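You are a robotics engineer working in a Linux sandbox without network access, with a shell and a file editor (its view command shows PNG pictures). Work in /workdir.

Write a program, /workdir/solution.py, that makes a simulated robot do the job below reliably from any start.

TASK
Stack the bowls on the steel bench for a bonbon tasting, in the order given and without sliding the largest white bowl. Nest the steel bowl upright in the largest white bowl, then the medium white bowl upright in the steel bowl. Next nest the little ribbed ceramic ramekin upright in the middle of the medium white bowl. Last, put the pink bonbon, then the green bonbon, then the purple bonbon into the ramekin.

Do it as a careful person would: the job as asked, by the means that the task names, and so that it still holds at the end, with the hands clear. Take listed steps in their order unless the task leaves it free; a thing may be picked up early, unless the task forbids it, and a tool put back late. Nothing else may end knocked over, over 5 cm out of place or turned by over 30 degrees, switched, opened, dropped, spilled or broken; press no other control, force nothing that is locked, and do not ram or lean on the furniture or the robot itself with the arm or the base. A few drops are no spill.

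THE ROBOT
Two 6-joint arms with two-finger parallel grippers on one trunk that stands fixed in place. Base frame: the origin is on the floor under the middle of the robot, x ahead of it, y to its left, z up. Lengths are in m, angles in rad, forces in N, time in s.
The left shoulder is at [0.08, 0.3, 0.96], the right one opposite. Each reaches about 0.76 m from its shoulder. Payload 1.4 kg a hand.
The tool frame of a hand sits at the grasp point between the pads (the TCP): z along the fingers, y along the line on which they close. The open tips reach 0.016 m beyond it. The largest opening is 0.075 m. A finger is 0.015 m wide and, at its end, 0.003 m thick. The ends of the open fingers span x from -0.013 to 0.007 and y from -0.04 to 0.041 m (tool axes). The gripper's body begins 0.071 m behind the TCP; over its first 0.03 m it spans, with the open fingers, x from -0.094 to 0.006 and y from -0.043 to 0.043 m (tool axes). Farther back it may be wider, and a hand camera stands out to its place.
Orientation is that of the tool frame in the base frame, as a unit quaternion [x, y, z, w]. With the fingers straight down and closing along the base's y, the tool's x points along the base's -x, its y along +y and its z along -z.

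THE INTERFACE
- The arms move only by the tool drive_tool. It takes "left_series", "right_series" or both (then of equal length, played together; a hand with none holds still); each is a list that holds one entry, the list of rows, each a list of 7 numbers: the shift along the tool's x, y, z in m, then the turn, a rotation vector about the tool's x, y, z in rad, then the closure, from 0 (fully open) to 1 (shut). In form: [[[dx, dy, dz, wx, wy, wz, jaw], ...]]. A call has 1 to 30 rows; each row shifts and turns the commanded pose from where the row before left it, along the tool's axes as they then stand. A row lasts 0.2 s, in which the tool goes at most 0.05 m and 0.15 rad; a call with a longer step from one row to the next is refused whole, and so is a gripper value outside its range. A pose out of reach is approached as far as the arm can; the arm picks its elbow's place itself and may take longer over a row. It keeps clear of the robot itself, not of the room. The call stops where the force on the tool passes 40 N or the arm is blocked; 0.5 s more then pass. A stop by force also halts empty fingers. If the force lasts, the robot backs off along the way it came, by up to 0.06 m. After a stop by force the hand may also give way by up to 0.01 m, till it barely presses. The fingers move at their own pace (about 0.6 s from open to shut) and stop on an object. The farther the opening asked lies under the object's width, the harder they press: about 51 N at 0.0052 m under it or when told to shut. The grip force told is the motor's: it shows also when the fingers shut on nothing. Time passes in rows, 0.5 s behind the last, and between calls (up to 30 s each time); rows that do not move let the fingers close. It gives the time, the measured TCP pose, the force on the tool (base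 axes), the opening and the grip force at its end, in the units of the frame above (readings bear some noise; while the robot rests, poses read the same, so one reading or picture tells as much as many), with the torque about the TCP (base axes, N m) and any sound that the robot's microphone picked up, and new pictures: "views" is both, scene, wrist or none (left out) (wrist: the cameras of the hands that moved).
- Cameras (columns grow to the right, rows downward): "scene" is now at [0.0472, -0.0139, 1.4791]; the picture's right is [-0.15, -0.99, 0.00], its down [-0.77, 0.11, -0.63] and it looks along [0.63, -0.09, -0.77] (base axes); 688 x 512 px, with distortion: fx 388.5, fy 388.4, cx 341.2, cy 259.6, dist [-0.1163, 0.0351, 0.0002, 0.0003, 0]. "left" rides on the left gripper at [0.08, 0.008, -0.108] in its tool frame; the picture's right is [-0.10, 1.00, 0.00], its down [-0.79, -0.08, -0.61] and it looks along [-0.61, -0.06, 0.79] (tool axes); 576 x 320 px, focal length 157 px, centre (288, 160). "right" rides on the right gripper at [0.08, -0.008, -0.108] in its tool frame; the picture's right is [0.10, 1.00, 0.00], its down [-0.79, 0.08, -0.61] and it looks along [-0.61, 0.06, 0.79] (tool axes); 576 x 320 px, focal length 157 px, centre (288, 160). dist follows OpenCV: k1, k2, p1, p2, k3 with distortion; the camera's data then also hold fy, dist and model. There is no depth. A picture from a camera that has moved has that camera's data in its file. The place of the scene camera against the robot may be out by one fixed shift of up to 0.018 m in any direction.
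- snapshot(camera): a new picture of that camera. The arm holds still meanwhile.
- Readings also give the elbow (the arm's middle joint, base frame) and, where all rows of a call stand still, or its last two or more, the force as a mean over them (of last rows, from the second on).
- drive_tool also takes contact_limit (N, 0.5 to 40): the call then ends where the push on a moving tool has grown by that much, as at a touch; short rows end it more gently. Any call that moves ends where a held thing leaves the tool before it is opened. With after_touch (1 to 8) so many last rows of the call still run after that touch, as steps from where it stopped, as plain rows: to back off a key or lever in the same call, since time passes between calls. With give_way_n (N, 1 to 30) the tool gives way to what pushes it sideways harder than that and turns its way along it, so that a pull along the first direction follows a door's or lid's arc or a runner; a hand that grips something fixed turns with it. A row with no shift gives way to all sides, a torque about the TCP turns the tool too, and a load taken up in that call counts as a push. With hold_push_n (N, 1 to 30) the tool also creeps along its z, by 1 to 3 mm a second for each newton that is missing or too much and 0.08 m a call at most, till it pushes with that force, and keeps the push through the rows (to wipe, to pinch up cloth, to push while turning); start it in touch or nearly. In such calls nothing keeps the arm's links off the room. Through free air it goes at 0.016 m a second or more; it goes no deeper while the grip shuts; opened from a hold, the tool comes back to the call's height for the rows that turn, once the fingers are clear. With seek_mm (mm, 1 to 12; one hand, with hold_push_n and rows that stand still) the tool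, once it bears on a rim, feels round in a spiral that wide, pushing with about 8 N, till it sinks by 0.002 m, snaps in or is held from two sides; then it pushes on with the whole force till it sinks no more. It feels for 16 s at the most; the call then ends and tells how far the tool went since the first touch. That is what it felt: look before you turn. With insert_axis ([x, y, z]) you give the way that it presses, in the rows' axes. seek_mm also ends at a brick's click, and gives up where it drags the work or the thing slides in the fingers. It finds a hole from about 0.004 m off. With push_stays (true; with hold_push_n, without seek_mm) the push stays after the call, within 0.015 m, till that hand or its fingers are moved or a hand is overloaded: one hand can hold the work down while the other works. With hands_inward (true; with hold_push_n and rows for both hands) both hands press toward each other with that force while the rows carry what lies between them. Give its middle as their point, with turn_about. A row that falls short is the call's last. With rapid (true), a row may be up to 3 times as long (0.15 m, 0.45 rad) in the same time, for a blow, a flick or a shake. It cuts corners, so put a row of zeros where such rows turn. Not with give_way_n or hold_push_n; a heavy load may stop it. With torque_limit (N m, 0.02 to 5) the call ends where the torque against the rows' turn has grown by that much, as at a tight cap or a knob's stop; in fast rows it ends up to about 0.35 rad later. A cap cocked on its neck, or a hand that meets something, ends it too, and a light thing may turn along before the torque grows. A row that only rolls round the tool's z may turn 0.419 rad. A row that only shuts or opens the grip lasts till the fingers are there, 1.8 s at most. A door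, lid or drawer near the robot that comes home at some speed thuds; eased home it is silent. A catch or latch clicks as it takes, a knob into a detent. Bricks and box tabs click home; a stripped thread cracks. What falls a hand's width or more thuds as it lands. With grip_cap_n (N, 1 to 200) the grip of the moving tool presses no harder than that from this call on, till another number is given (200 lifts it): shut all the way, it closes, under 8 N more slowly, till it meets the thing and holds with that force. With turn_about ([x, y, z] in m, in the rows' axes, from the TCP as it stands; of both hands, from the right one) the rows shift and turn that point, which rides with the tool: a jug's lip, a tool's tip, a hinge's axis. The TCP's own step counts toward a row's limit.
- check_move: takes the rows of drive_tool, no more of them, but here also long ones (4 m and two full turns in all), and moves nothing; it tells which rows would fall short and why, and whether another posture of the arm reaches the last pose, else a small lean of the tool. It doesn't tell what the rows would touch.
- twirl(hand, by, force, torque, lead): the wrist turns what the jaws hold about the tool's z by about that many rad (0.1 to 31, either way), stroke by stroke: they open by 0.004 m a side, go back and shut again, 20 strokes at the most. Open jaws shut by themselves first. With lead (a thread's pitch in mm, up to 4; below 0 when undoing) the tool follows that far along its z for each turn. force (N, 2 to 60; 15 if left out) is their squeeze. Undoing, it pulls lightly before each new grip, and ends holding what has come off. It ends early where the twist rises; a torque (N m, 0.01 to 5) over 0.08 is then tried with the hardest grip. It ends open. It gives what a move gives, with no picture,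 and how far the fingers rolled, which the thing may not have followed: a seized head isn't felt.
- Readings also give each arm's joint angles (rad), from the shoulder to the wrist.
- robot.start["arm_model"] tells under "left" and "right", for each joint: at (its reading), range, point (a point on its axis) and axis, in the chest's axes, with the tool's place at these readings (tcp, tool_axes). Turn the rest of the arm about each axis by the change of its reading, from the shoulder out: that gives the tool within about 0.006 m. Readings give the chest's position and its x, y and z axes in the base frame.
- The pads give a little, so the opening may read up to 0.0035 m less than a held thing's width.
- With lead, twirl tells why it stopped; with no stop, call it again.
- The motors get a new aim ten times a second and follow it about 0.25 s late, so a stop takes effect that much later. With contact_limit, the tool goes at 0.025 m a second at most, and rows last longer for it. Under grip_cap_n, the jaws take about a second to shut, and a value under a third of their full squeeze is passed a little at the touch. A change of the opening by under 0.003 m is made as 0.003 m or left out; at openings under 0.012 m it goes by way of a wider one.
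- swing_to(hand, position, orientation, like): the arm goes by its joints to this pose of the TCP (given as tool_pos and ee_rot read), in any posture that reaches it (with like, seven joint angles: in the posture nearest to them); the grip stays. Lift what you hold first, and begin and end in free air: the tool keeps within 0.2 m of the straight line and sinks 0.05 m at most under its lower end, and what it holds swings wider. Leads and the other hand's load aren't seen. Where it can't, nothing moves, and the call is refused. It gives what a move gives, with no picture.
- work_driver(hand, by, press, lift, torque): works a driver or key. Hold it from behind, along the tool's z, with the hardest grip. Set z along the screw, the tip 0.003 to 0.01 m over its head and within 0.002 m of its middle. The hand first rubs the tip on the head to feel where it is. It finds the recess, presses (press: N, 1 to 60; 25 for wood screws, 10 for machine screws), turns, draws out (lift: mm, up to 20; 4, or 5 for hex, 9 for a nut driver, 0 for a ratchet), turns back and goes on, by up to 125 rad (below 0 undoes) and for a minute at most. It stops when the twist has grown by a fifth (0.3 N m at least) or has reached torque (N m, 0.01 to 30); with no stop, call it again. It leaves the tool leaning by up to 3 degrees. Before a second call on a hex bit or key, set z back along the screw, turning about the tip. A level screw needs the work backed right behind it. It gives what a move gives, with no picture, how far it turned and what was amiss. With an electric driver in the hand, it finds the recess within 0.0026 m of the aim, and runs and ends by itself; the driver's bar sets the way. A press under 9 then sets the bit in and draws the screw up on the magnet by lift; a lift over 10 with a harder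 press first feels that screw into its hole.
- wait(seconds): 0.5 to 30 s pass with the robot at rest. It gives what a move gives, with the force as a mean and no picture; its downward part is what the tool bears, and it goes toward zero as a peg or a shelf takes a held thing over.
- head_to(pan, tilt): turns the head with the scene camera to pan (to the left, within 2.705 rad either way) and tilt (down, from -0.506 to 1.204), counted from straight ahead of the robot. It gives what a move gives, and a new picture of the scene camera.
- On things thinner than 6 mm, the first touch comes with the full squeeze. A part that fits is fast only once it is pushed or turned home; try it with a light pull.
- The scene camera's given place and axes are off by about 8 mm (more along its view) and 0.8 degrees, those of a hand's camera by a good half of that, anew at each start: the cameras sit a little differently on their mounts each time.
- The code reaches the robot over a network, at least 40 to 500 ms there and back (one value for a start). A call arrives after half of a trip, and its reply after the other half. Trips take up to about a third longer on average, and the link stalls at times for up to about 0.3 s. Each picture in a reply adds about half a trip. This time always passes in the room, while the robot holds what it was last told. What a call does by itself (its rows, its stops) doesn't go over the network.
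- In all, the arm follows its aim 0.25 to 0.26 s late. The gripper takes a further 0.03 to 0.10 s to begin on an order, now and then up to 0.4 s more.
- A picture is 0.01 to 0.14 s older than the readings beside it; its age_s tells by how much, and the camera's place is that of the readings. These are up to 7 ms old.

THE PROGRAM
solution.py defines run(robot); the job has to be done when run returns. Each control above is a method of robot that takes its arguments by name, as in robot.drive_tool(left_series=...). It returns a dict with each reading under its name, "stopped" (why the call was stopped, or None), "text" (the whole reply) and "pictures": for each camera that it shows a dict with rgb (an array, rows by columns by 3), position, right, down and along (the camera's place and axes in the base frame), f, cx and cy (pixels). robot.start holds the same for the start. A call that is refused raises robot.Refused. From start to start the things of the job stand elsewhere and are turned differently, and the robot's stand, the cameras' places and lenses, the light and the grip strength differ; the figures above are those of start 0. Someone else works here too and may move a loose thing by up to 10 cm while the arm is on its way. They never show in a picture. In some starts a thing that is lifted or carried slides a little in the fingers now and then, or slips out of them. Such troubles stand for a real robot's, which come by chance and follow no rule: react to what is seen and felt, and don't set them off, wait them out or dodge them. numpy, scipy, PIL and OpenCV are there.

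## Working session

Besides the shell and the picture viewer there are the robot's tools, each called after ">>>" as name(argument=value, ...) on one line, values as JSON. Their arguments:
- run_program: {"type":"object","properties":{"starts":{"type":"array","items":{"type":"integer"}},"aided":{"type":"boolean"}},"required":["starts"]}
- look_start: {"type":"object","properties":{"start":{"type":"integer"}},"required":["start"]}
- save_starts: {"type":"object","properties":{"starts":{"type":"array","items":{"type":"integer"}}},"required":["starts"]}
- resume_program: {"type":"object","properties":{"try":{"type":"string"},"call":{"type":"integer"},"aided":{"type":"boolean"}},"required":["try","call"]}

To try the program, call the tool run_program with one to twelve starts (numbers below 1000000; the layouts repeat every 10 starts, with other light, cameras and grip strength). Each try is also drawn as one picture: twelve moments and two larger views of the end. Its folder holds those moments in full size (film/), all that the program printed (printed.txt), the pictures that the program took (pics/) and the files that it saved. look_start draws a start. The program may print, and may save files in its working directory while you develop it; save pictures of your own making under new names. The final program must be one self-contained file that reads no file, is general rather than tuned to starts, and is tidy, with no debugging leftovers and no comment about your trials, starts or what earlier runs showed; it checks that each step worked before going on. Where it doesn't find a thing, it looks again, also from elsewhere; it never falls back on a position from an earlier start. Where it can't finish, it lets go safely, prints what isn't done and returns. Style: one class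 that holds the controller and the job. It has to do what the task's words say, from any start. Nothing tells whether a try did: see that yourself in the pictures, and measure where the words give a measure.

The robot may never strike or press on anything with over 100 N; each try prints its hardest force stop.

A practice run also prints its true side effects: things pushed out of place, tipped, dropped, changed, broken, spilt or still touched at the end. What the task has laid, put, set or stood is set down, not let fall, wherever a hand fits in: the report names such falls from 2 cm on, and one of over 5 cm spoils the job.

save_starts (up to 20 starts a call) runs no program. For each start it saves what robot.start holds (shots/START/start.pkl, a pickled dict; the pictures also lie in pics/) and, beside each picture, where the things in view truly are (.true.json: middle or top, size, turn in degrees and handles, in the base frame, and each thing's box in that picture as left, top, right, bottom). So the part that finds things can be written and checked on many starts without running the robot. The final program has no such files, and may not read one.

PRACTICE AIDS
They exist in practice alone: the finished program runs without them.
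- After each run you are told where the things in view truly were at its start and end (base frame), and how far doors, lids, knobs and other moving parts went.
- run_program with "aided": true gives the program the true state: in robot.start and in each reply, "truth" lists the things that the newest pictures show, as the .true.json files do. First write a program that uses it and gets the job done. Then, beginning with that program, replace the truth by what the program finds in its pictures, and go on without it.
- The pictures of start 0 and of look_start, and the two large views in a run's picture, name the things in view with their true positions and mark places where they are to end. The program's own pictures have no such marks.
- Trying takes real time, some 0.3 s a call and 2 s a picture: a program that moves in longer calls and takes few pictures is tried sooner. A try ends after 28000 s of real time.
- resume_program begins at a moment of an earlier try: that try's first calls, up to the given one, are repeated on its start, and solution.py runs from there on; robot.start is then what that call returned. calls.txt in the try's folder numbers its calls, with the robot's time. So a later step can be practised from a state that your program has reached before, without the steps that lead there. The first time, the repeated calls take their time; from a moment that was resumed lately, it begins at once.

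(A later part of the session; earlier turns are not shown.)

```bash
cd /workdir/dev; cat src/b_see.py
```

```text
class BowlStacker:
    """Holds what is known of the robot and the bench, drives the arms and does the job.

    A step that does not go as planned raises RuntimeError; the job then looks anew and goes on from what it finds.
    """

    def __init__(self, robot):
        self.robot = robot
        names = ['scene', *SHAPES] + [hand + part for hand in SIDE for part in ('', ' joints', ' camera')]
        self.slot = {name: slice(6 * i, 6 * i + 6) for i, name in enumerate(names)}
        self.state = np.zeros(6 * len(names))
        self.covariance = np.zeros((len(self.state),) * 2)
        self.frames, self.strays, self.footprints = {}, [], []
        self.handled, self.passed_on, self.laid = set(), set(), set()
        self.head, self.tries, self.checked = None, Counter(), False
        self.arms = {hand: SimpleNamespace(q=None, command=None, bias=np.zeros(6), closure=0.0, opening=WIDEST,
                                           squeeze=0, parked=False, calibrated=False) for hand in SIDE}
        self.read(robot.start)
        self.attach('scene', None, camera_pose(robot.start['pictures']['scene']))
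        self.doubt('scene', 0.009, 0.009)
        for hand in SIDE:
            tool = arm_frames(hand, self.arms[hand].q)[-1]
            self.attach(hand + ' camera', hand, inverse(tool) @ camera_pose(robot.start['pictures'][hand]))
            self.doubt(hand + ' camera', 0.005, 0.003)
            self.doubt_arm(hand)

    # What is known: each frame hangs on a parent, with a small correction that is part of the filter's state.

    def attach(self, name, parent, before, after=rigid()):
        self.frames[name] = SimpleNamespace(parent=parent, before=before, after=after)
        slot = self.slot[name]
        self.state[slot] = self.covariance[slot] = self.covariance[:, slot] = 0

    def doubt(self, name, turn, shift):
        """Adds this much uncertainty to a frame."""
        slot = self.slot[name]
        self.covariance[slot, slot] += np.diag(np.r_[turn * np.ones(3), shift * np.ones(3)] ** 2)

    def doubt_arm(self, hand):
        """The joints may be off by some degrees, but so that the TCP is off by millimetres only."""
        self.doubt(hand + ' joints', 0.04, 0.04)
        self.doubt(hand, 0.015, 0.01)
        q = arm_joints(hand, pointing([0.55, 0.2 * SIDE[hand], 1.0], 0, 0.8))
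        slope = derivative(lambda state: self.hand_pose(hand, q, state)[..., :3, 3], self.state)[1]
        self.covariance = self.solve(slope / 0.01, np.zeros(3))[1]

    def hand_pose(self, hand, q, state):
        error = state[..., self.slot[hand]]
        return arm_frames(hand, q + state[..., self.slot[hand + ' joints']])[-1] @ rigid(error[..., :3], error[..., 3:])

    def pose(self, name, state=None):
        """The true pose of a hand, a camera or a thing (at the middle of its foot)."""
        state = self.state if state is None else state
        if name is None:
            return np.eye(4)
        if name in SIDE:
            return self.hand_pose(name, self.arms[name].q, state)
        frame, error = self.frames[name], state[..., self.slot[name]]
        return self.pose(frame.parent, state) @ frame.before @ rigid(error[..., :3], error[..., 3:]) @ frame.after

    def place_of(self, name):
        return self.pose(name)[:3, 3]

    def known(self, names=SHAPES):
        return [name for name in names if name in self.frames]

    def missing(self, names=SHAPES):
        return [name for name in names if name not in self.frames]

    def contents(self, parent):
        """The things in a bowl or a hand, or with None those on the bench."""
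        return [name for name in self.known() if self.frames[name].parent == parent]

    def held(self, hand):
        return next(iter(self.contents(hand)), None)

    def carried(self, name):
        return name in SIDE or name is not None and self.carried(self.frames[name].parent)

    def forget(self, name):
        for other in self.contents(name):
            self.forget(other)
        self.frames.pop(name, None)

    def stand(self, name, place, spread=0.01):
        """Notes that a thing stands on the bench."""
        self.attach(name, None, rigid(shift=[*place[:2], BENCH]))
        self.doubt(name, 0.002, np.array([spread, spread, 0.0003]))

    def nest(self, name, bowl, offset, spread):
        """Notes that a thing lies in a bowl, about this far from its middle; a bowl may tilt about its rim's middle."""
        up = SHAPES[name].height * Z
        top = rigid(shift=self.seat(bowl) + offset * [1, 1, 0] + up)
        self.attach(name, bowl, inverse(self.pose(bowl)) @ top, rigid(shift=-up))
        self.doubt(name, 15 * spread * (name in BOWLS), np.array([spread, spread, 0.4 * spread]))

    def seat(self, target):
        """Where a thing's foot comes to rest: the target is a bowl or a spot on the bench."""
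        return self.place_of(target) + SHAPES[target].floor * Z if isinstance(target, str) else target

    def root(self):
        values, vectors = np.linalg.eigh(self.covariance)
        return vectors * np.sqrt(np.maximum(values, 0))

    def solve(self, slope, misfit):
        """The state and its covariance after measurements of unit variance."""
        root = self.root()
        scaled = slope @ root
        gain = root @ np.linalg.inv(np.eye(len(root)) + scaled.T @ scaled)
        return self.state + gain @ (scaled.T @ misfit), gain @ root.T

    def read(self, reply):
        """Takes in the readings; the arms' errors drift as they move."""
        for hand, arm in self.arms.items():
            tool = rigid(Rotation.from_quat(reply[hand + '_ee_rot']).as_rotvec(), reply[hand + '_tool_pos'])
            q = arm_joints(hand, tool)
            if arm.q is not None:
                drift = np.minimum(0.3 * np.abs(q - arm.q), 0.002) + 0.012 * np.abs(q - arm.q)
                self.doubt(hand + ' joints', drift[:3], drift[3:])
                self.doubt(hand, 0.3 * drift.max(), 0.1 * drift.max())
            arm.q, arm.opening, arm.squeeze = q, reply[hand + '_opening'], reply[hand + '_gripper_force']

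    # Fitting what is known to the pictures.

    def project(self, view, name, points, state):
        return to_pixels(view, apply(inverse(self.pose(view.camera, state)) @ self.pose(name, state), points))

    def point_at(self, view, pixel, height):
        """Where the ray through a pixel comes down to this height."""
        camera = self.pose(view.camera)
        ray = camera[:3, :3] @ to_ray(view, pixel)
        return camera[:3, 3] + ray * (height - camera[2, 3]) / min(ray[2], -1e-6)

    def robot_balls(self, state):
        """Centres and radii of balls that cover the arms."""
        balls = []
        for hand, arm in self.arms.items():
            shoulder, elbow, wrist, _, _ = arm_frames(hand, arm.q + state[self.slot[hand + ' joints']])
            tool, fingers = self.pose(hand, state), finger_points(arm.opening)
            plate = [(x, y, z) for x in np.linspace(-0.085, -0.01, 5) for y in (-0.04, 0, 0.04) for z in (-0.07, -0.09)]
            parts = ((shoulder, np.linspace(ZERO, UPPER_ARM * Z, 8), 0.055),
                     (elbow, np.linspace(ZERO, [-0.058, 0, 0.014], 3), 0.068),
                     (elbow, np.linspace([-0.058, 0, 0.014], FOREARM * Z, 10), 0.052),
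                     (wrist, np.linspace([0, 0, WRIST], [-0.075, 0, WRIST], 4), 0.045),
                     (tool, np.linspace([-0.044, 0, -0.11], -TCP, 4), 0.036),
                     (tool, np.array(plate), 0.02),
                     (tool, fingers, 0.003 - 0.08 * fingers[:, 2]),
                     (tool, camera_stalk(hand), np.r_[[0.009] * 10, 0.022]))
            balls += [np.c_[apply(frame, centres), radius * np.ones(len(centres))] for frame, centres, radius in parts]
        return np.vstack(balls)

    def in_sight(self, view, name, points, state, balls):
        """Which of a frame's points lie within the picture, with no bowl and no part of the robot in front."""
        camera, points = self.pose(view.camera, state), apply(self.pose(name, state), points)
        eye, local = camera[:3, 3], apply(inverse(camera), points)
        pixels = to_pixels(view, local)
        seen = (local[:, 2] > 0.02) & (pixels > 4).all(1) & (pixels < view.size - 5).all(1)
        for bowl in self.known(BOWLS):
            if bowl != name:
                into_bowl = inverse(self.pose(bowl, state))
                seen &= ~behind_wall(SHAPES[bowl], apply(into_bowl, points), apply(into_bowl, eye[None])[0])
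        if name not in SIDE:
            balls = balls[np.linalg.norm(balls[:, :3] - eye, axis=1) > 0.04]
            centres = balls[:, :3] - eye
            depth = unit(points - eye) @ centres.T
            covered = ((centres ** 2).sum(1) - depth ** 2 < balls[:, 3] ** 2) & (depth > 0)
            seen &= ~(covered & (depth < np.linalg.norm(points - eye, axis=1)[:, None] + 0.004)).any(1)
        return seen

    def contours(self, pairs, state):
        """The stretches of outline that should show in each view: of bowls, of the two round bonbons while they are
        out in the light, and of a hand's own fingers."""
        found, balls = [], self.robot_balls(state)
        for view, name in pairs:
            if name in BOWLS or name in (GREEN, PURPLE) and self.frames[name].parent not in BOWLS:
                eye = (inverse(self.pose(name, state)) @ self.pose(view.camera, state))[:3, 3]
                points, tangents = outline(SHAPES[name], eye, max(4 * np.linalg.norm(eye) / view.focal[0], 0.003))
            elif view.camera == name + ' camera':
                edges = [edge + Y * self.arms[name].opening / 2 for edge in FINGER_EDGES]
                points, tangents = sample(edges + [edge * [1, -1, 1] for edge in edges], 0.003)
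            else:
                continue
            seen = self.in_sight(view, name, points, state, balls)
            if seen.sum() >= 11:
                points, tangents = points[seen], tangents[seen]
                pixels, ahead = (self.project(view, name, at, state) for at in (points, points + tangents * MM))
                found.append(SimpleNamespace(view=view, name=name, share=seen.mean(), points=points, pixels=pixels,
                                             normals=unit(ahead - pixels)[:, ::-1] * [1, -1]))
        return found

    def normal_slope(self, contour, state):
        """How a contour's pixels move along their normals as the state changes."""
        slope = derivative(partial(self.project, contour.view, contour.name, contour.points), state)[1]
        return np.einsum('nc,nck->nk', contour.normals, slope)

    def patches_in(self, bowl, view, name):
        """The patches of a bonbon's colour that show within a bowl's rim."""
        foot, thing = self.place_of(bowl), SHAPES[bowl]
        return [blob for blob in view.blobs[name] if blob.area > 20 and thing.radius - thing.wall
                > np.linalg.norm((self.point_at(view, blob.middle, foot[2] + thing.height) - foot)[:2])]

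    def sightings(self, pairs, state):
        """For each bonbon that should show, how far off the patch of its colour lies, if there is one nearby."""
        found, balls = [], self.robot_balls(state)
        for view, name in pairs:
            if name not in BONBONS:
                continue
            points = skin(SHAPES[name])
            seen = self.in_sight(view, name, points, state, balls)
            if seen.mean() < 0.25:
                continue
            pixels, slope = derivative(partial(self.project, view, name, points), state)
            (middle, area), whole = patch(pixels[seen]), patch(pixels)[1]
            if area < max(0.35 * whole, 25):
                continue
            sighting = SimpleNamespace(view=view, name=name, share=seen.mean() ** 2, slope=slope[seen].mean(0),
                                       misfit=None)
            for blob in sorted(view.blobs[name], key=lambda blob: blob.area):
                if 0.45 * area < blob.area < 1.7 * whole and np.linalg.norm(blob.middle - middle) < 2 + whole ** 0.5:
                    sighting.misfit = blob.middle - middle
                    sighting.noise = 0.4 + whole ** 0.5 * (0.03 + 0.25 * (1 - min(area, blob.area) / whole))
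            found.append(sighting)
        return found

    def search(self, pairs):
        """The likely state whose outlines lie best on the pictures' edges, found by annealed sampling."""
        contours, root = self.contours([pair for pair in pairs if pair[1] not in BONBONS], self.state), self.root()
        if not contours:
            return self.state
        slope = np.vstack([self.normal_slope(contour, self.state) for contour in contours]) @ root
        _, pixels, directions = np.linalg.svd(slope / 10, full_matrices=False)
        directions, pixels = directions[pixels > 0.7], pixels[pixels > 0.7]
        if not len(pixels):
            return self.state
        random = np.random.default_rng(0)
        draws = random.normal(size=(3000 if pixels[0] > 6 else 600, len(pixels))) * 1.2
        draws[0] = 0
        for blur in np.geomspace(np.clip(pixels[0] / 3, 2, 6), 1.2, 12 if pixels[0] > 6 else 6):
            states = self.state + draws @ directions @ root.T
            score = -0.5 * (draws ** 2).sum(1)
            for contour in contours:
                at = self.project(contour.view, contour.name, contour.points[::2], states)
                gap = edge_distance(contour.view, at, contour.normals[::2])
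                score += (1 / (1 + (gap / blur) ** 2)).sum(1)
            best = draws[np.argsort(-score)[:40]]
            jitter = np.minimum(blur / pixels, 0.6) * random.uniform(0.2, 1.5, (800, 1))
            draws = np.vstack([best, np.repeat(best, 20, axis=0) + random.normal(size=jitter.shape) * jitter])
        return self.state + best[0] @ directions @ root.T

    def refine(self, pairs, state):
        """Pulls the outlines onto the nearest edges and the bonbons onto their patches: the state and its covariance.
        A bonbon's outline counts only once its patch has brought it near."""
        placed = [pair for pair in pairs if pair[1] not in BONBONS]
        for reach in 4, 3, 2.5, 2.5:
            slopes, misfits = [np.zeros((1, len(state)))], [np.zeros(1)]
            for contour in self.contours(placed, state):
                offset, clarity = nearest_edges(contour.view, contour.pixels, contour.normals, reach)
                weight = np.sqrt(clarity / (1 + (3 * offset / reach) ** 2) / (1 + len(offset) / 25)) / 0.5
                slopes.append(self.normal_slope(contour, state) * weight[:, None])
                misfits.append(offset * weight)
            sightings = [sighting for sighting in self.sightings(pairs, state) if sighting.misfit is not None]
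            slopes += [sighting.slope / sighting.noise for sighting in sightings]
            misfits += [sighting.misfit / sighting.noise for sighting in sightings]
            placed = [pair for pair in pairs if pair[1] not in BONBONS] + [(one.view, one.name) for one in sightings]
            slope = np.vstack(slopes)
            state, covariance = self.solve(slope, np.concatenate(misfits) + slope @ (state - self.state))
        return state, covariance

    def marks(self, pairs, state):
        """For each thing in each view: the share of it that is in sight, the part of that which the picture bears
        out, and how far that is beyond chance."""
        contours = self.contours([pair for pair in pairs if pair[1] not in BONBONS], state)
        for mark in contours:
            mark.support = (edge_distance(mark.view, mark.pixels, mark.normals) < 1.2).mean()
            mark.weight = (mark.support - 0.3) * len(mark.pixels) ** 0.5
        sightings = self.sightings(pairs, state)
        for mark in sightings:
            mark.support = float(mark.misfit is not None and np.linalg.norm(mark.misfit) < 3 * mark.noise)
            mark.weight = 3 * mark.support
        return contours + sightings

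    def fit(self, views, names):
        """Updates the state from the things that are about where they were expected. Gives for each thing the
        cameras that saw it, how well it fits, whether a camera missed it, and whether it is clearly not there."""
        pairs, absent = [(view, name) for view in views for name in names], set()
        while True:
            state, covariance = self.refine(pairs, self.search(pairs))
            marks = self.marks(pairs, state)
            worst = min(marks, key=lambda mark: mark.support, default=None)
            if worst is None or worst.support >= 0.45:
                break
            pairs = [(view, name) for view, name in pairs if view is not worst.view or name != worst.name]
            if worst.support < 0.35 and worst.share > 0.5:
                absent.add(worst.name)
        self.state, self.covariance = state, covariance
        verdicts = {}
        for name in self.known(names):
            own, parent = [mark for mark in marks if mark.name == name and mark.weight > 1.4], self.frames[name].parent
            cameras = {mark.view.camera for mark in own}
            if name in BONBONS and parent in BOWLS:
                cameras |= {view.camera for view in views if self.patches_in(parent, view, name)}
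            verdicts[name] = SimpleNamespace(cameras=cameras, missed=name in absent, gone=name in absent and not cameras,
                                             support=max([mark.support for mark in own], default=0),
                                             weight=sum(mark.weight for mark in own))
        return verdicts

    def update(self, views, hands=()):
        """Fits all that is known to the views. A bowl in a bowl or a hand may have shifted there and gets a wider
        search if it fits badly."""
        for name in self.known():
            held = self.frames[name].parent in SIDE
            self.doubt(name, 0.015 * (held and name in BOWLS), 0.0015 if held else np.array([0.0005, 0.0005, 0]))
        verdicts = self.fit(views, self.known() + list(hands))
        for name in self.known(BOWLS):
            parent = self.frames[name].parent
            if parent in BOWLS and verdicts[name].gone or parent in SIDE and verdicts[name].support < 0.7:
                before = self.state.copy(), self.covariance.copy()
                self.doubt(name, 0.15, 0.008)
                wider = self.fit(views, self.known())
                if wider[name].weight > verdicts[name].weight + 0.8:
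                    verdicts = wider
                else:
                    self.state, self.covariance = before
        return verdicts

    def forget_gone(self, verdicts, names):
        for name in names:
            if name in self.frames and verdicts[name].gone and not self.carried(name):
                self.forget(name)

    # Finding things.

    def gap_around(self, points, name):
        """How far a thing that stood at these points would be from the other things on the bench."""
        gaps = [np.linalg.norm(points[..., :2] - self.place_of(other)[:2], axis=-1) - SHAPES[other].radius
                for other in self.contents(None) if other != name]
        return np.min(gaps + [np.ones(points.shape[:-1])], axis=0) - SHAPES[name].radius

    def try_bowl(self, views, name, guesses):
        """Keeps the guess at which a bowl's whole outline fits best, if it fits well."""
        pairs, results = [(view, name) for view in views], []
        for guess in guesses:
            guess()
            state, covariance = self.refine(pairs, self.search(pairs))
            weight = sum(mark.weight for mark in self.marks(pairs, state) if mark.support > 0.55)
            results.append((weight, self.frames.pop(name), state, covariance))
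        best = max(results, key=lambda result: result[0], default=[0])
        if best[0] > 2.3 * len(views):
            _, self.frames[name], self.state, self.covariance = best

    def likely_places(self, view, name):
        """The free places on the bench at which a bowl's rim would lie best on the picture's edges."""
        thing = SHAPES[name]
        grid = np.stack(np.meshgrid(np.arange(0.4, 0.85, 0.004), np.arange(-0.8, 0.8, 0.004), [BENCH]), -1)[:, :, 0]
        free = within_reach(grid) & (self.gap_around(grid, name) > -0.035)
        rims = grid[free][:, None] + ring(thing.radius - thing.wall / 2, thing.height, circle(40))
        pixels = to_pixels(view, apply(inverse(self.pose(view.camera)), rims))
        normals = (np.roll(pixels, 1, axis=1) - np.roll(pixels, -1, axis=1))[..., ::-1] * [1, -1]
        score = np.zeros(free.shape)
        score[free] = (1 / (1 + (edge_distance(view, pixels, normals) / 1.5) ** 2)).mean(1)
        peaks = (score == maximum_filter(score, 7)) & free
        return grid[peaks][np.argsort(-score[peaks])[:4]]

    def small_on_bench(self, view, patches):
        """The places of those patches that have a bonbon's size if they lie on the bench."""
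        for blob in patches:
            place = self.point_at(view, blob.middle, BENCH + 0.008)
            depth = apply(inverse(self.pose(view.camera)), place[None])[0, 2]
            if within_reach(place) and 0.018 < np.sqrt(4 * blob.area / np.pi) * depth / view.focal[0] < 0.042:
                yield place

    def find_on_bench(self, views, name):
        """Searches the last of these views for a bowl's outline or a bonbon's colour."""
        view = views[-1]
        if name in BOWLS:
            self.try_bowl([view], name, [partial(self.stand, name, place) for place in self.likely_places(view, name)])
        else:
            places = list(self.small_on_bench(view, view.blobs[name]))
            if places:
                self.stand(name, min(places, key=lambda place: place[0]))

    def find_in_bowls(self, views, name):
        """Searches the larger bowls for a thing; the last of these views is from above."""
        view = views[-1]
        if name in BOWLS:
            nests = [bowl for bowl in self.known(BOWLS[:BOWLS.index(name)]) if not self.contents(bowl)]
            return self.try_bowl(views, name, [partial(self.nest, name, bowl, ZERO, 0.01) for bowl in nests])
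        for bowl in self.known(BOWLS)[::-1]:
            patches, seat, around = self.patches_in(bowl, view, name), self.seat(bowl), SHAPES[bowl]
            if patches:
                offset = self.point_at(view, max(patches, key=lambda blob: blob.area).middle, seat[2] + 0.012) - seat
                room = around.radius - around.wall - SHAPES[name].radius
                return self.nest(name, bowl, offset * min(1, room / max(np.linalg.norm(offset[:2]), MM)), 0.005)

    def find_missing(self, views, find):
        """Searches for all that is not known. A find on the bench is dropped if another camera shows nothing there."""
        self.forget_gone(self.update(views), SHAPES)
        sought = self.missing()
        for name in sought:
            find(views, name)
        verdicts = self.update(views) if self.known(sought) else {}
        self.forget_gone(verdicts, sought)
        for name in set(sought) & set(self.contents(None)):
            if verdicts[name].missed:
                self.forget(name)
            else:
                self.footprints += list(self.place_of(name) + ring(SHAPES[name].foot, 0, circle(12)))

    def find_strays(self, view):
        """Notes the other sweets that lie in the way."""
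        for place in self.small_on_bench(view, blobs(view.hsv, *STRAY_HUE)):
            if self.gap_around(place, PURPLE) > -0.01:
                self.strays = [other for other in self.strays if np.linalg.norm(other - place) > 0.02] + [place]
```

```bash
cd /workdir/dev; cat src/c_act.py
```

```text
    def snapshot(self, camera):
        picture = self.robot.snapshot(camera=camera)['pictures'][camera]
        if camera in SIDE:
            return make_view(camera + ' camera', picture)
        self.frames[camera].before = camera_pose(picture)
        return make_view(camera, picture)

    def turn_head(self, pan):
        """Turns the head; most of the scene camera's error goes along with it."""
        if pan != self.head:
            self.head = pan
            self.robot.head_to(pan=pan, tilt=0.75)
            self.read(self.robot.wait(seconds=0.5))
            self.doubt('scene', 0.002, 0.002)

    def scan(self, pan):
        self.turn_head(pan)
        view = self.snapshot('scene')
        self.find_missing([view], self.find_on_bench)
        self.find_strays(view)
        self.turn_head(0)

    def peer(self, hand, pose, find):
        """Searches from this pose of a hand, if the hands are empty."""
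        if not any(map(self.held, SIDE)):
            self.travel(hand, pose)
            self.find_missing([self.snapshot('scene'), self.snapshot(hand)], find)
            self.park(hand)

    def survey(self):
        """Looks for all that is not known: straight ahead, down into the bowls with a hand rolled so that its camera
        sees steeply, with the head turned, and with each hand's camera along the bench."""
        self.scan(0)
        if self.missing(self.handled) and LARGE in self.frames:
            above = self.place_of(LARGE) + 0.19 * Z
            hand = min(SIDE, key=lambda hand: span(hand, above))
            pose = pointing(above - 0.02 * outward(hand, above), heading(hand, above), 0.6)
            self.peer(hand, pose @ rigid(SIDE[hand] * np.pi / 2 * Z), self.find_in_bowls)
        for pan in 0.4, -0.4:
            if self.missing():
                self.scan(pan)
        for hand, side in SIDE.items():
            if self.missing():
                self.peer(hand, pointing([0.52, 0.3 * side, 1.1], -0.5 * side, 0.7), self.find_on_bench)
        for name in self.missing(self.laid) if RAMEKIN in self.frames else ():
            print(f'The {name} is not seen; it was let go in the {RAMEKIN} and shows nowhere else.')
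            self.nest(name, RAMEKIN, -0.022 * X, 0.004)

    def look(self, hand, needed):
        """Updates all from the scene camera and this hand's camera, and checks that the needed thing is in its place.
        Another thing that is not seen on the bench is sought there, and else taken to be hidden."""
        views = [self.snapshot('scene'), self.snapshot(hand)]
        verdicts = self.update(views, [hand] * (not self.arms[hand].calibrated))
        if needed and (verdicts[needed].gone or not verdicts[needed].cameras and not any(map(self.held, SIDE))):
            self.forget(needed)
            raise RuntimeError(f'The {needed} is not seen where it was expected.')
        for name in self.contents(None):
            if verdicts[name].gone:
                frame, before = self.frames.pop(name), (self.state.copy(), self.covariance.copy())
                self.find_on_bench(views[:1], name)
                if name not in self.frames:
                    self.frames[name], (self.state, self.covariance) = frame, before
        return verdicts

    # Moving.

    def joints_for(self, hand, poses):
        """The joint readings at which the hand truly has these poses."""
        error = self.state[self.slot[hand]]
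        return arm_joints(hand, poses @ inverse(rigid(error[:3], error[3:]))) - self.state[self.slot[hand + ' joints']]

    def slack(self, hand, poses):
        """How far the joints stay from the ends of their ranges."""
        q = self.joints_for(hand, poses)
        return np.minimum(q - LIMITS[:, 0], LIMITS[:, 1] - q).min(-1)

    def in_hand(self, hand):
        """The pose of what a hand holds, in the hand's axes."""
        return inverse(self.pose(hand)) @ self.pose(self.held(hand))

    def leaned(self, hand, pose):
        """The pose, with the hand leaned out no more than it takes to reach it; what it holds keeps its place."""
        held = self.held(hand)
        pivot = pose @ self.in_hand(hand) @ rigid(shift=SHAPES[held].height / 2 * Z) if held else pose
        turns = along(np.cross(outward(hand, pose[:3, 3]), Z), np.radians(np.arange(0, 45, 0.5)))
        options = turned(pose, turns, pivot[:3, 3])
        return options[np.argmax(np.minimum(self.slack(hand, options), 0))]

    def swing(self, hand, q):
        """Sends the arm to these joint angles outright, after which its commanded pose is known."""
        pose = self.arms[hand].command = arm_frames(hand, q)[-1]
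        self.read(self.robot.swing_to(hand=hand, position=pose[:3, 3].tolist(), like=np.insert(q, 2, 0).tolist(),
                                      orientation=Rotation.from_matrix(pose[:3, :3]).as_quat().tolist()))

    def send(self, hand, poses, **options):
        """Leads the commanded pose through these poses, one row each."""
        arm, rows = self.arms[hand], []
        for pose in poses:
            for part in between(arm.command, pose, 0.045):
                turn, shift = difference(arm.command, part)
                rows.append([*shift.tolist(), *turn.tolist(), arm.closure])
                arm.command = part
        for first in range(0, len(rows), 30):
            reply = self.robot.drive_tool(views='none', **{hand + '_series': [rows[first:first + 30]]}, **options)
            self.read(reply)
            trouble = reply['stopped'] or next((key for key in reply if 'out of reach' in key), None)
            if trouble:
                self.swing(hand, np.clip(arm.q + arm.bias, *LIMITS.T))
                raise RuntimeError(f'The {hand} arm stopped: {trouble}')

    def drive(self, hand, goals, pace):
        """Moves through these joint readings. The command leads each moving joint by its dead band, and every joint
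        by its bias, which is learnt from where the joints come to rest."""
        arm = self.arms[hand]
        start, sense, commands = arm.q, np.zeros(6), []
        for goal in goals:
            turn, shift = difference(arm_frames(hand, start)[-1], arm_frames(hand, goal)[-1])
            length = max(np.linalg.norm(shift), np.linalg.norm(turn) / 4, np.abs(goal - start).max() / 6)
            sense = np.where(np.abs(goal - start) > 0.0015, np.sign(goal - start), sense)
            commands += list(np.linspace(start, goal, int(length / pace) + 2)[1:] + arm.bias + DEAD_BAND * sense)
            start = goal
        arm.parked = False
        self.send(hand, arm_frames(hand, np.array(commands + commands[-1:]))[-1])
        arm.bias = arm.bias + 0.5 * (goals[-1] - arm.q)

    def follow(self, hand, poses, pace, corrections):
        """Takes the hand through these true poses, then corrects what is left of the error. The shoulder has the
        widest dead band, so the elbow and the wrist make up for its small errors."""
        arm = self.arms[hand]
        goals = [np.clip(self.joints_for(hand, self.leaned(hand, pose)), *LIMITS.T) for pose in poses]
        self.drive(hand, goals, pace)
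        for _ in range(corrections):
            turn, shift = difference(*arm_frames(hand, np.array([arm.q, goals[-1]]))[-1])
            if np.linalg.norm(shift) < 0.0015 and np.linalg.norm(turn) < 0.018:
                break
            self.drive(hand, [goals[-1] + np.clip((arm.q - goals[-1])[1], -0.005, 0.005) * STRETCH], pace)

    def move(self, hand, pose, corrections, pace=0.01):
        self.follow(hand, between(self.pose(hand), pose), pace, corrections)

    def travel(self, hand, goal, come_down=True):
        """Goes up, across and down to the goal, clear of all that is or may be on the bench. An empty hand stays
        high; a load is carried low and rises only where something is in its way."""
        start, body, held = self.pose(hand), hand_points(hand, self.arms[hand].opening), self.held(hand)
        relief = np.maximum(self.relief(0.012), BENCH + max([0] + [SHAPES[name].height for name in self.missing()]))
        path = np.array([start, *between(start, goal, 0.02)])
        if held:
            body = np.vstack([body, apply(self.in_hand(hand), skin(SHAPES[held]))])
        else:
            path[:, 2, 3] = path[:, 2, 3].max()
        apart = np.linalg.norm(path[:, None, :2, 3] - path[:, :2, 3], axis=-1)
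        for _ in range(3):
            rise = clearing_rise(np.array([self.leaned(hand, pose) for pose in path]), body, relief) + 0.013
            path[:, 2, 3] += np.maximum((rise - (CLIMB if held else 0) * apart).max(1), 0)
        down = between(path[-1], goal) if come_down else []
        self.follow(hand, [*between(start, path[0]), *path[1:], *down], 0.025, 0)

    def set_jaws(self, hand, opening, force=200):
        arm = self.arms[hand]
        arm.closure = float(np.clip(1 - opening / WIDEST, 0, 1))
        self.send(hand, [arm.command], grip_cap_n=force)

    def ease(self, hand, bias):
        """Lets the arm rest where it is, without pressing."""
        arm = self.arms[hand]
        arm.bias = bias
        self.send(hand, [arm_frames(hand, arm.q + bias)[-1]] * 2)

    def touch_down(self, hand, pose):
        """Lowers the fingertips on to the bench at this pose."""
        self.move(hand, raised(pose, 0.006), 2)
        bias = self.arms[hand].bias
        self.move(hand, raised(pose, -0.004), 0)
        self.ease(hand, bias)

    def let_go(self, hand, opening):
        """Opens the fingers. With half the bias for the load, the joints' friction holds the hand still both before
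        and after."""
        self.ease(hand, self.arms[hand].bias / 2)
        self.set_jaws(hand, opening)
        self.arms[hand].bias = np.zeros(6)

    def park(self, hand):
        if not self.arms[hand].parked:
            self.travel(hand, parking_pose(hand))
            self.arms[hand].parked = True

    def clear_view(self):
        """Brings both hands from in front of the bench to the sides."""
        up = [[0, 0, -0.04, 0, 0, 0, 0]] * 2
        self.read(self.robot.drive_tool(left_series=[up], right_series=[up], views='none'))
        for hand, arm in self.arms.items():
            self.swing(hand, arm_joints(hand, parking_pose(hand)))
            arm.parked = True

    def calibrate(self, hand):
        """Finds where a hand and its camera truly are by a look at the bowls and at its own fingers."""
        self.park(OTHER[hand])
        self.set_jaws(hand, WIDEST)
        for distance, height in (0.2, 0.18), (0.26, 0.16), (0.15, 0.21):
            foot = self.place_of(LARGE)
            self.travel(hand, pointing(foot - distance * outward(hand, foot) + height * Z, heading(hand, foot), 0.6))
            if hand + ' camera' in self.look(hand, LARGE)[LARGE].cameras:
                self.arms[hand].calibrated = True
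                return
        raise RuntimeError(f"The {hand} hand's camera does not find the {LARGE}.")

    # Planning.

    def relief(self, margin):
        """A height map of the bench in cells of a mm, with all things that are in no hand widened by the margin."""
        heights = np.zeros(MAP_SIZE, np.float32)
        things = [(SHAPES[name], self.pose(name)) for name in self.known() if not self.carried(name)]
        for thing, pose in things + [(SHAPES[PINK], rigid(shift=place)) for place in self.strays]:
            top = top_heights(thing, margin)
            dx, dy = np.mgrid[-len(top):len(top) + 1, -len(top):len(top) + 1]
            own = top[np.minimum(np.rint(np.hypot(dx, dy)).astype(int), len(top) - 1)]
            own += pose[2, 3] - BENCH + (pose[2, 0] * dx + pose[2, 1] * dy) * MM
            row, column = cell(apply(pose, Z[None] * thing.height)[0])
            cells = np.clip(row + dx, 0, MAP_SIZE[0] - 1), np.clip(column + dy, 0, MAP_SIZE[1] - 1)
            heights[cells] = np.maximum(heights[cells], own)
        return heights + BENCH

    def strain(self, hand, poses):
        """A cost for poses near the arm's limits or with the wrist in the scene camera's way."""
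        slack = self.slack(hand, poses)
        eye, tips, wrist = self.place_of('scene'), poses[..., :3, 3], apply(poses, -TCP[None])[..., 0, :]
        aside = np.linalg.norm(np.cross(wrist - eye, unit(tips - eye)), axis=-1)
        return np.where(slack > 0, 0.15 / (np.abs(slack) + 0.1), np.inf) + np.maximum(1 - aside / 0.12, 0)

    def rate_takes(self, hand, pose, grips, gape):
        """For each grip its best heading on the thing at this pose: the costs and the grips so turned."""
        options = rigid(along(Z, circle(72))) @ grips[:, None]
        poses = pose @ options
        cost = self.strain(hand, poses)
        able, body = np.isfinite(cost), hand_points(hand, gape)
        tight, loose = (np.maximum(clearing_rise(poses[able], body, self.relief(margin)), 0) for margin in MARGINS)
        cost[able] += np.where(tight > 0.004, np.inf, tight / MM) + np.minimum(loose / 0.01, 3)
        best = np.arange(len(grips)), cost.argmin(1)
        return cost[best], options[best]

    def slots(self, name, target):
        """Offsets from the seat at which a thing may be set down, with their costs. A bowl may go a little aside to
        leave the outer finger more room. The bonbons lie side by side, the first two at the ramekin's far side."""
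        if not isinstance(target, str):
            return ZERO[None], np.zeros(1)
        if name in BOWLS:
            return np.vstack([ZERO, ring(SHAPES[name].play, 0, circle(8))]), np.r_[0, [0.5] * 8]
        seat, offsets = self.seat(target), np.mgrid[-7:8, -7:8, :1].reshape(3, -1).T * 0.003
        offsets = offsets[np.linalg.norm(offsets, axis=1) < 0.023]
        cost = np.zeros(len(offsets))
        for other in set(self.contents(target)) - {name}:
            cost += np.maximum(0.034 - np.linalg.norm((seat + offsets - self.place_of(other))[:, :2], axis=1), 0) / 0.0015
        if name != BONBONS[-1]:
            away = outward(min(SIDE, key=lambda hand: span(hand, seat)), seat)
            cost += np.hypot(offsets @ away - 0.015, np.abs(offsets @ np.cross(Z, away)) - 0.017) / 0.002
        best = np.argsort(cost)[:30]
        return offsets[best], cost[best] - cost.min()

    def rate_lays(self, hand, name, target, grips):
        """For each grip the best way to set the thing down: the costs and its poses at release, seen from the seat."""
        thing, seat = SHAPES[name], self.seat(target)
        offsets, offset_cost = self.slots(name, target)
        tilts = np.radians([-16, -8, 0, 3, 6, 10, 16, 24] if name in BOWLS else [-10, 0, 7, 14, 21, 28, 35])
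        drop = thing.foot * np.abs(np.sin(tilts))
        releases = rigid(along(np.cross(outward(hand, seat), Z), tilts), offsets[:, None] + along(Z, drop))
        releases = releases[:, :, None] @ rigid(along(Z, circle(60)))
        base_cost = offset_cost[:, None, None] + np.abs(tilts[:, None]) * (12 if name in BOWLS else 4)
        base_cost, drop = (np.broadcast_to(part, releases.shape[:3]).ravel() for part in (base_cost, drop[:, None]))
        releases = releases.reshape(-1, 4, 4)
        tight, loose = (self.relief(margin) for margin in MARGINS)
        costs, best = np.full(len(grips), np.inf), np.zeros_like(grips)
        for i, grip in enumerate(grips):
            body = hand_points(hand, thing.pinch + RELEASE)
            if name in BONBONS:
                body = np.vstack([body, apply(inverse(grip), skin(thing) * [0.8, 0.8, 1])])
            poses = rigid(shift=seat) @ releases @ grip
            able = np.flatnonzero(self.slack(hand, poses) > 0)
            if len(able):
                rise = np.maximum(clearing_rise(poses[able], body, tight), 0)
                poses = raised(poses[able], rise)
                fall = rise + drop[able]
                cost = base_cost[able] + (fall / 0.008) ** 2 + (np.maximum(fall - 0.018, 0) / 0.005) ** 2
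                cost += self.strain(hand, poses)
                cost += np.clip(clearing_rise(poses, body, loose) / 0.008, 0, 2)
                cost[fall > (0.02 if name in BOWLS and isinstance(target, str) else 0.04)] = np.inf
                choice = cost.argmin()
                costs[i], best[i] = cost[choice], raised(releases[able[choice]], rise[choice])
        return costs, best

    def free_spot(self, name, hands):
        """A free place on the bench, among the places where things have stood, that these hands reach best."""
        grid = np.stack(np.meshgrid(np.arange(0.4, 0.8, 0.01), np.arange(-0.6, 0.6, 0.01), [BENCH]), -1).reshape(-1, 3)
        bench = cv2.convexHull(np.array(self.footprints, np.float32)[:, :2].copy())
        room = np.array([cv2.pointPolygonTest(bench, tuple(point[:2]), True) for point in grid]) - SHAPES[name].foot
        gap = self.gap_around(grid, name)
        for place in self.strays:
            gap = np.minimum(gap, np.linalg.norm(grid - place, axis=1) - SHAPES[name].radius - 0.015)
        cost = np.maximum(np.max([span(hand, grid) for hand in hands], axis=0), 0.56)
        cost += 2 * np.maximum(0.045 - gap, 0) + np.maximum(0.03 - room, 0) / 2
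        cost += 100 * (np.maximum(0.012 - gap, 0) + np.maximum(0.005 - room, 0))
        return grid[cost.argmin()]

    def plan(self, name):
        """The hand, the grip, the opening and the goal for the next move of a thing. Where the hand that can take it
        reaches the target badly, the goal is a spot on the bench from which the other hand takes it on."""
        thing, target, spot = SHAPES[name], STEPS[name], self.free_spot(name, SIDE)
        grips, lean = grips_on(thing)
        direct = {hand: lean + self.rate_lays(hand, name, target, grips)[0] for hand in SIDE}
        ways = [(direct[hand], hand, target) for hand in SIDE]
        for hand in SIDE if name not in self.passed_on and self.gap_around(spot, name) > 0.01 else ():
            onward = self.rate_takes(OTHER[hand], rigid(shift=spot), grips, thing.gapes[0])[0] + direct[OTHER[hand]]
            ways.append((lean + self.rate_lays(hand, name, spot, grips)[0] + onward.min() + DETOUR, hand, spot))
        plans = []
        for extra, gape in zip((0, 3), thing.gapes):
            takes = {hand: self.rate_takes(hand, self.pose(name), grips, gape) for hand in SIDE}
            for cost, hand, goal in ways:
                cost = cost + takes[hand][0] + extra
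                plans.append((cost.min(), hand, takes[hand][1][cost.argmin()], gape, goal))
        cost, *best = min(plans, key=lambda plan: plan[0])
        if not np.isfinite(cost):
            self.forget(name)
            raise RuntimeError(f'No grip reaches the {name}.')
        return best

    # The job.

    def holds(self, hand):
        """Whether the fingers press on something other than each other."""
        return self.arms[hand].squeeze > 1.5 and self.arms[hand].opening > 0.0011

    def check_grip(self, hand):
        if not self.holds(hand):
            raise RuntimeError(f'The {hand} hand does not hold the {self.held(hand)}.')

    def sag(self, hand):
        """How much the joints give under the weight of the thing in the hand."""
        middle = self.in_hand(hand)[None, :3, 3]
        slope = derivative(lambda q: apply(arm_frames(hand, q)[-1], middle)[..., 0, 2], self.arms[hand].q)[1]
        return SOFTNESS * slope * SHAPES[self.held(hand)].weight

    def close_in(self, hand, name, grip):
        """Brings the open fingers around a thing, looking again on the way."""
        self.travel(hand, backed_off(self.pose(name) @ grip, 0.07))
        self.look(hand, name)
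        self.move(hand, backed_off(self.pose(name) @ grip, 0.03), 1, 0.015)
        self.look(hand, name)
        for _ in range(3):
            if name in BOWLS:
                self.move(hand, self.pose(name) @ grip, 3)
            else:
                self.touch_down(hand, self.pose(name) @ grip)
            self.look(hand, name)
            miss = self.place_of(hand) - (self.pose(name) @ grip)[:3, 3]
            if np.linalg.norm(miss * [1, 1, 1 if name in BOWLS else 0.4]) < 0.0025:
                break
        if np.linalg.norm(miss) > 0.008:
            raise RuntimeError(f'The {hand} hand does not get down to the {name}.')

    def take(self, hand, name, grip, gape):
        """Picks a thing up, and checks that it has come along. Closing only a little beyond a bonbon's width keeps
        the fingers from squeezing it out."""
        arm, thing = self.arms[hand], SHAPES[name]
        self.set_jaws(hand, gape)
        self.close_in(hand, name, grip)
        self.handled.add(name)
        self.laid.discard(name)
        aside = difference(self.pose(name) @ grip, self.pose(hand))[1] * Y
        self.attach(name, hand, np.eye(4), rigid(shift=aside) @ inverse(self.pose(hand)) @ self.pose(name))
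        self.doubt(name, 0.05 * (name in BOWLS), 0.003)
        self.set_jaws(hand, thing.shut, thing.squeeze)
        if not (self.holds(hand) and 1.13 * thing.shut < arm.opening < thing.pinch + 0.004):
            self.forget(name)
            self.let_go(hand, gape)
            raise RuntimeError(f'The {hand} hand has no good grip on the {name}.')
        arm.bias = arm.bias + self.sag(hand)
        self.move(hand, raised(self.pose(hand), 0.025 if name in BOWLS else 0.018), 1)
        self.check_grip(hand)
        self.look(hand, None)

    def release_pose(self, hand, target):
        """The pose, seen from the seat, at which to let go of the thing as it is held; None if there is none."""
        cost, releases = self.rate_lays(hand, self.held(hand), target, inverse(self.in_hand(hand))[None])
        return releases[0] if np.isfinite(cost[0]) else None

    def lay(self, hand, target):
        """Sets the thing in the hand down in a bowl or on the bench, draws back, and checks that it is there."""
        arm, name = self.arms[hand], self.held(hand)

        def goal(height):
            self.check_grip(hand)
            if release is None:
                raise RuntimeError(f'The {name} cannot be set down there as it is held.')
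            return raised(rigid(shift=self.seat(target)) @ release @ inverse(self.in_hand(hand)), height)

        release = self.release_pose(hand, target)
        self.travel(hand, goal(0), come_down=False)
        for most in 1, 0.04, 0.014:
            height = min(most, self.pose(hand)[2, 3] - goal(0)[2, 3])
            if most < 1:
                self.move(hand, goal(height), 2)
            self.look(hand, target if isinstance(target, str) else None)
            if most > 0.02:
                release = self.release_pose(hand, target)
                self.move(hand, goal(height), 1)
        self.move(hand, goal(0.0015), 2, 0.005)
        self.check_grip(hand)
        self.let_go(hand, max(SHAPES[name].pinch, arm.opening) + RELEASE)
        if isinstance(target, str):
            self.nest(name, target, self.place_of(name) - self.place_of(target), 0.004)
            self.laid |= {name} & set(BONBONS)
        else:
            self.stand(name, self.place_of(name), 0.005)
        self.move(hand, backed_off(self.pose(hand), 0.06 if name in BOWLS else 0.09), 0)
        self.look(hand, name)

    def is_done(self, name):
        """Whether a thing is in its bowl and, if it is a bowl that is still empty, upright and in the middle."""
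        if name not in self.contents(STEPS[name]):
            return False
        offset = np.linalg.norm((self.place_of(name) - self.place_of(STEPS[name]))[:2])
        return name in BONBONS or bool(self.contents(name)) or offset < 0.013 and self.pose(name)[2, 2] > np.cos(0.16)

    def steps_left(self):
        return [name for name in STEPS if not self.is_done(name)]

    def put_down(self, hand):
        self.lay(hand, self.free_spot(self.held(hand), [hand]))

    def advance(self, name):
        """Moves a thing once: into its bowl, or to where the other hand can go on with it. A thing that is still in
        a hand goes on to its bowl if it can, and else back on the bench."""
        target = STEPS[name]
        for hand in filter(self.held, SIDE):
            direct = self.held(hand) == name and target in self.frames and self.release_pose(hand, target) is not None
            return self.lay(hand, target) if direct else self.put_down(hand)
        if self.missing([name, target]):
            raise RuntimeError(f"Not found: {', '.join(self.missing([name, target]))}.")
        hand, grip, gape, goal = self.plan(name)
        while not self.arms[hand].calibrated:
            self.calibrate(hand)
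            hand, grip, gape, goal = self.plan(name)
        self.park(OTHER[hand])
        self.take(hand, name, grip, gape)
        self.lay(hand, goal)
        if goal is not target:
            self.passed_on.add(name)

    def withdraw(self):
        """Draws back and parks each hand that does not hold a thing; what a hand has lost is forgotten."""
        for hand, arm in self.arms.items():
            if self.held(hand) and not self.holds(hand):
                self.forget(self.held(hand))
                self.let_go(hand, arm.opening + 2 * RELEASE)
            if not arm.parked and not self.held(hand):
                self.move(hand, backed_off(self.pose(hand), 0.04), 0)
                self.park(hand)

    def attempt(self, action):
        """Runs an action and tells whether it went through."""
        try:
            action()
        except (RuntimeError, self.robot.Refused) as setback:
            print(setback)
            return False
        return True

    def go_on(self):
        """Looks the bench over with the hands clear, then works through the steps that are left."""
        self.withdraw()
        self.survey()
        self.checked = not self.steps_left()
        while self.steps_left() and self.tries[self.steps_left()[0]] < TRIES:
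            name = self.steps_left()[0]
            self.tries[name] += 3 if self.missing([name, STEPS[name]]) else 1
            self.advance(name)

    def let_all_go(self):
        self.withdraw()
        for hand in filter(self.held, SIDE):
            self.put_down(hand)
        self.withdraw()

    def work(self):
        self.attempt(self.clear_view)
        for _ in range(30):
            if self.attempt(self.go_on) and (self.checked or self.steps_left()):
                break
        for _ in range(4):
            if self.attempt(self.let_all_go):
                break
        for name in self.steps_left():
            print(f'Not done: the {name} is not in the {STEPS[name]}.')


def run(robot):
    BowlStacker(robot).work()
```

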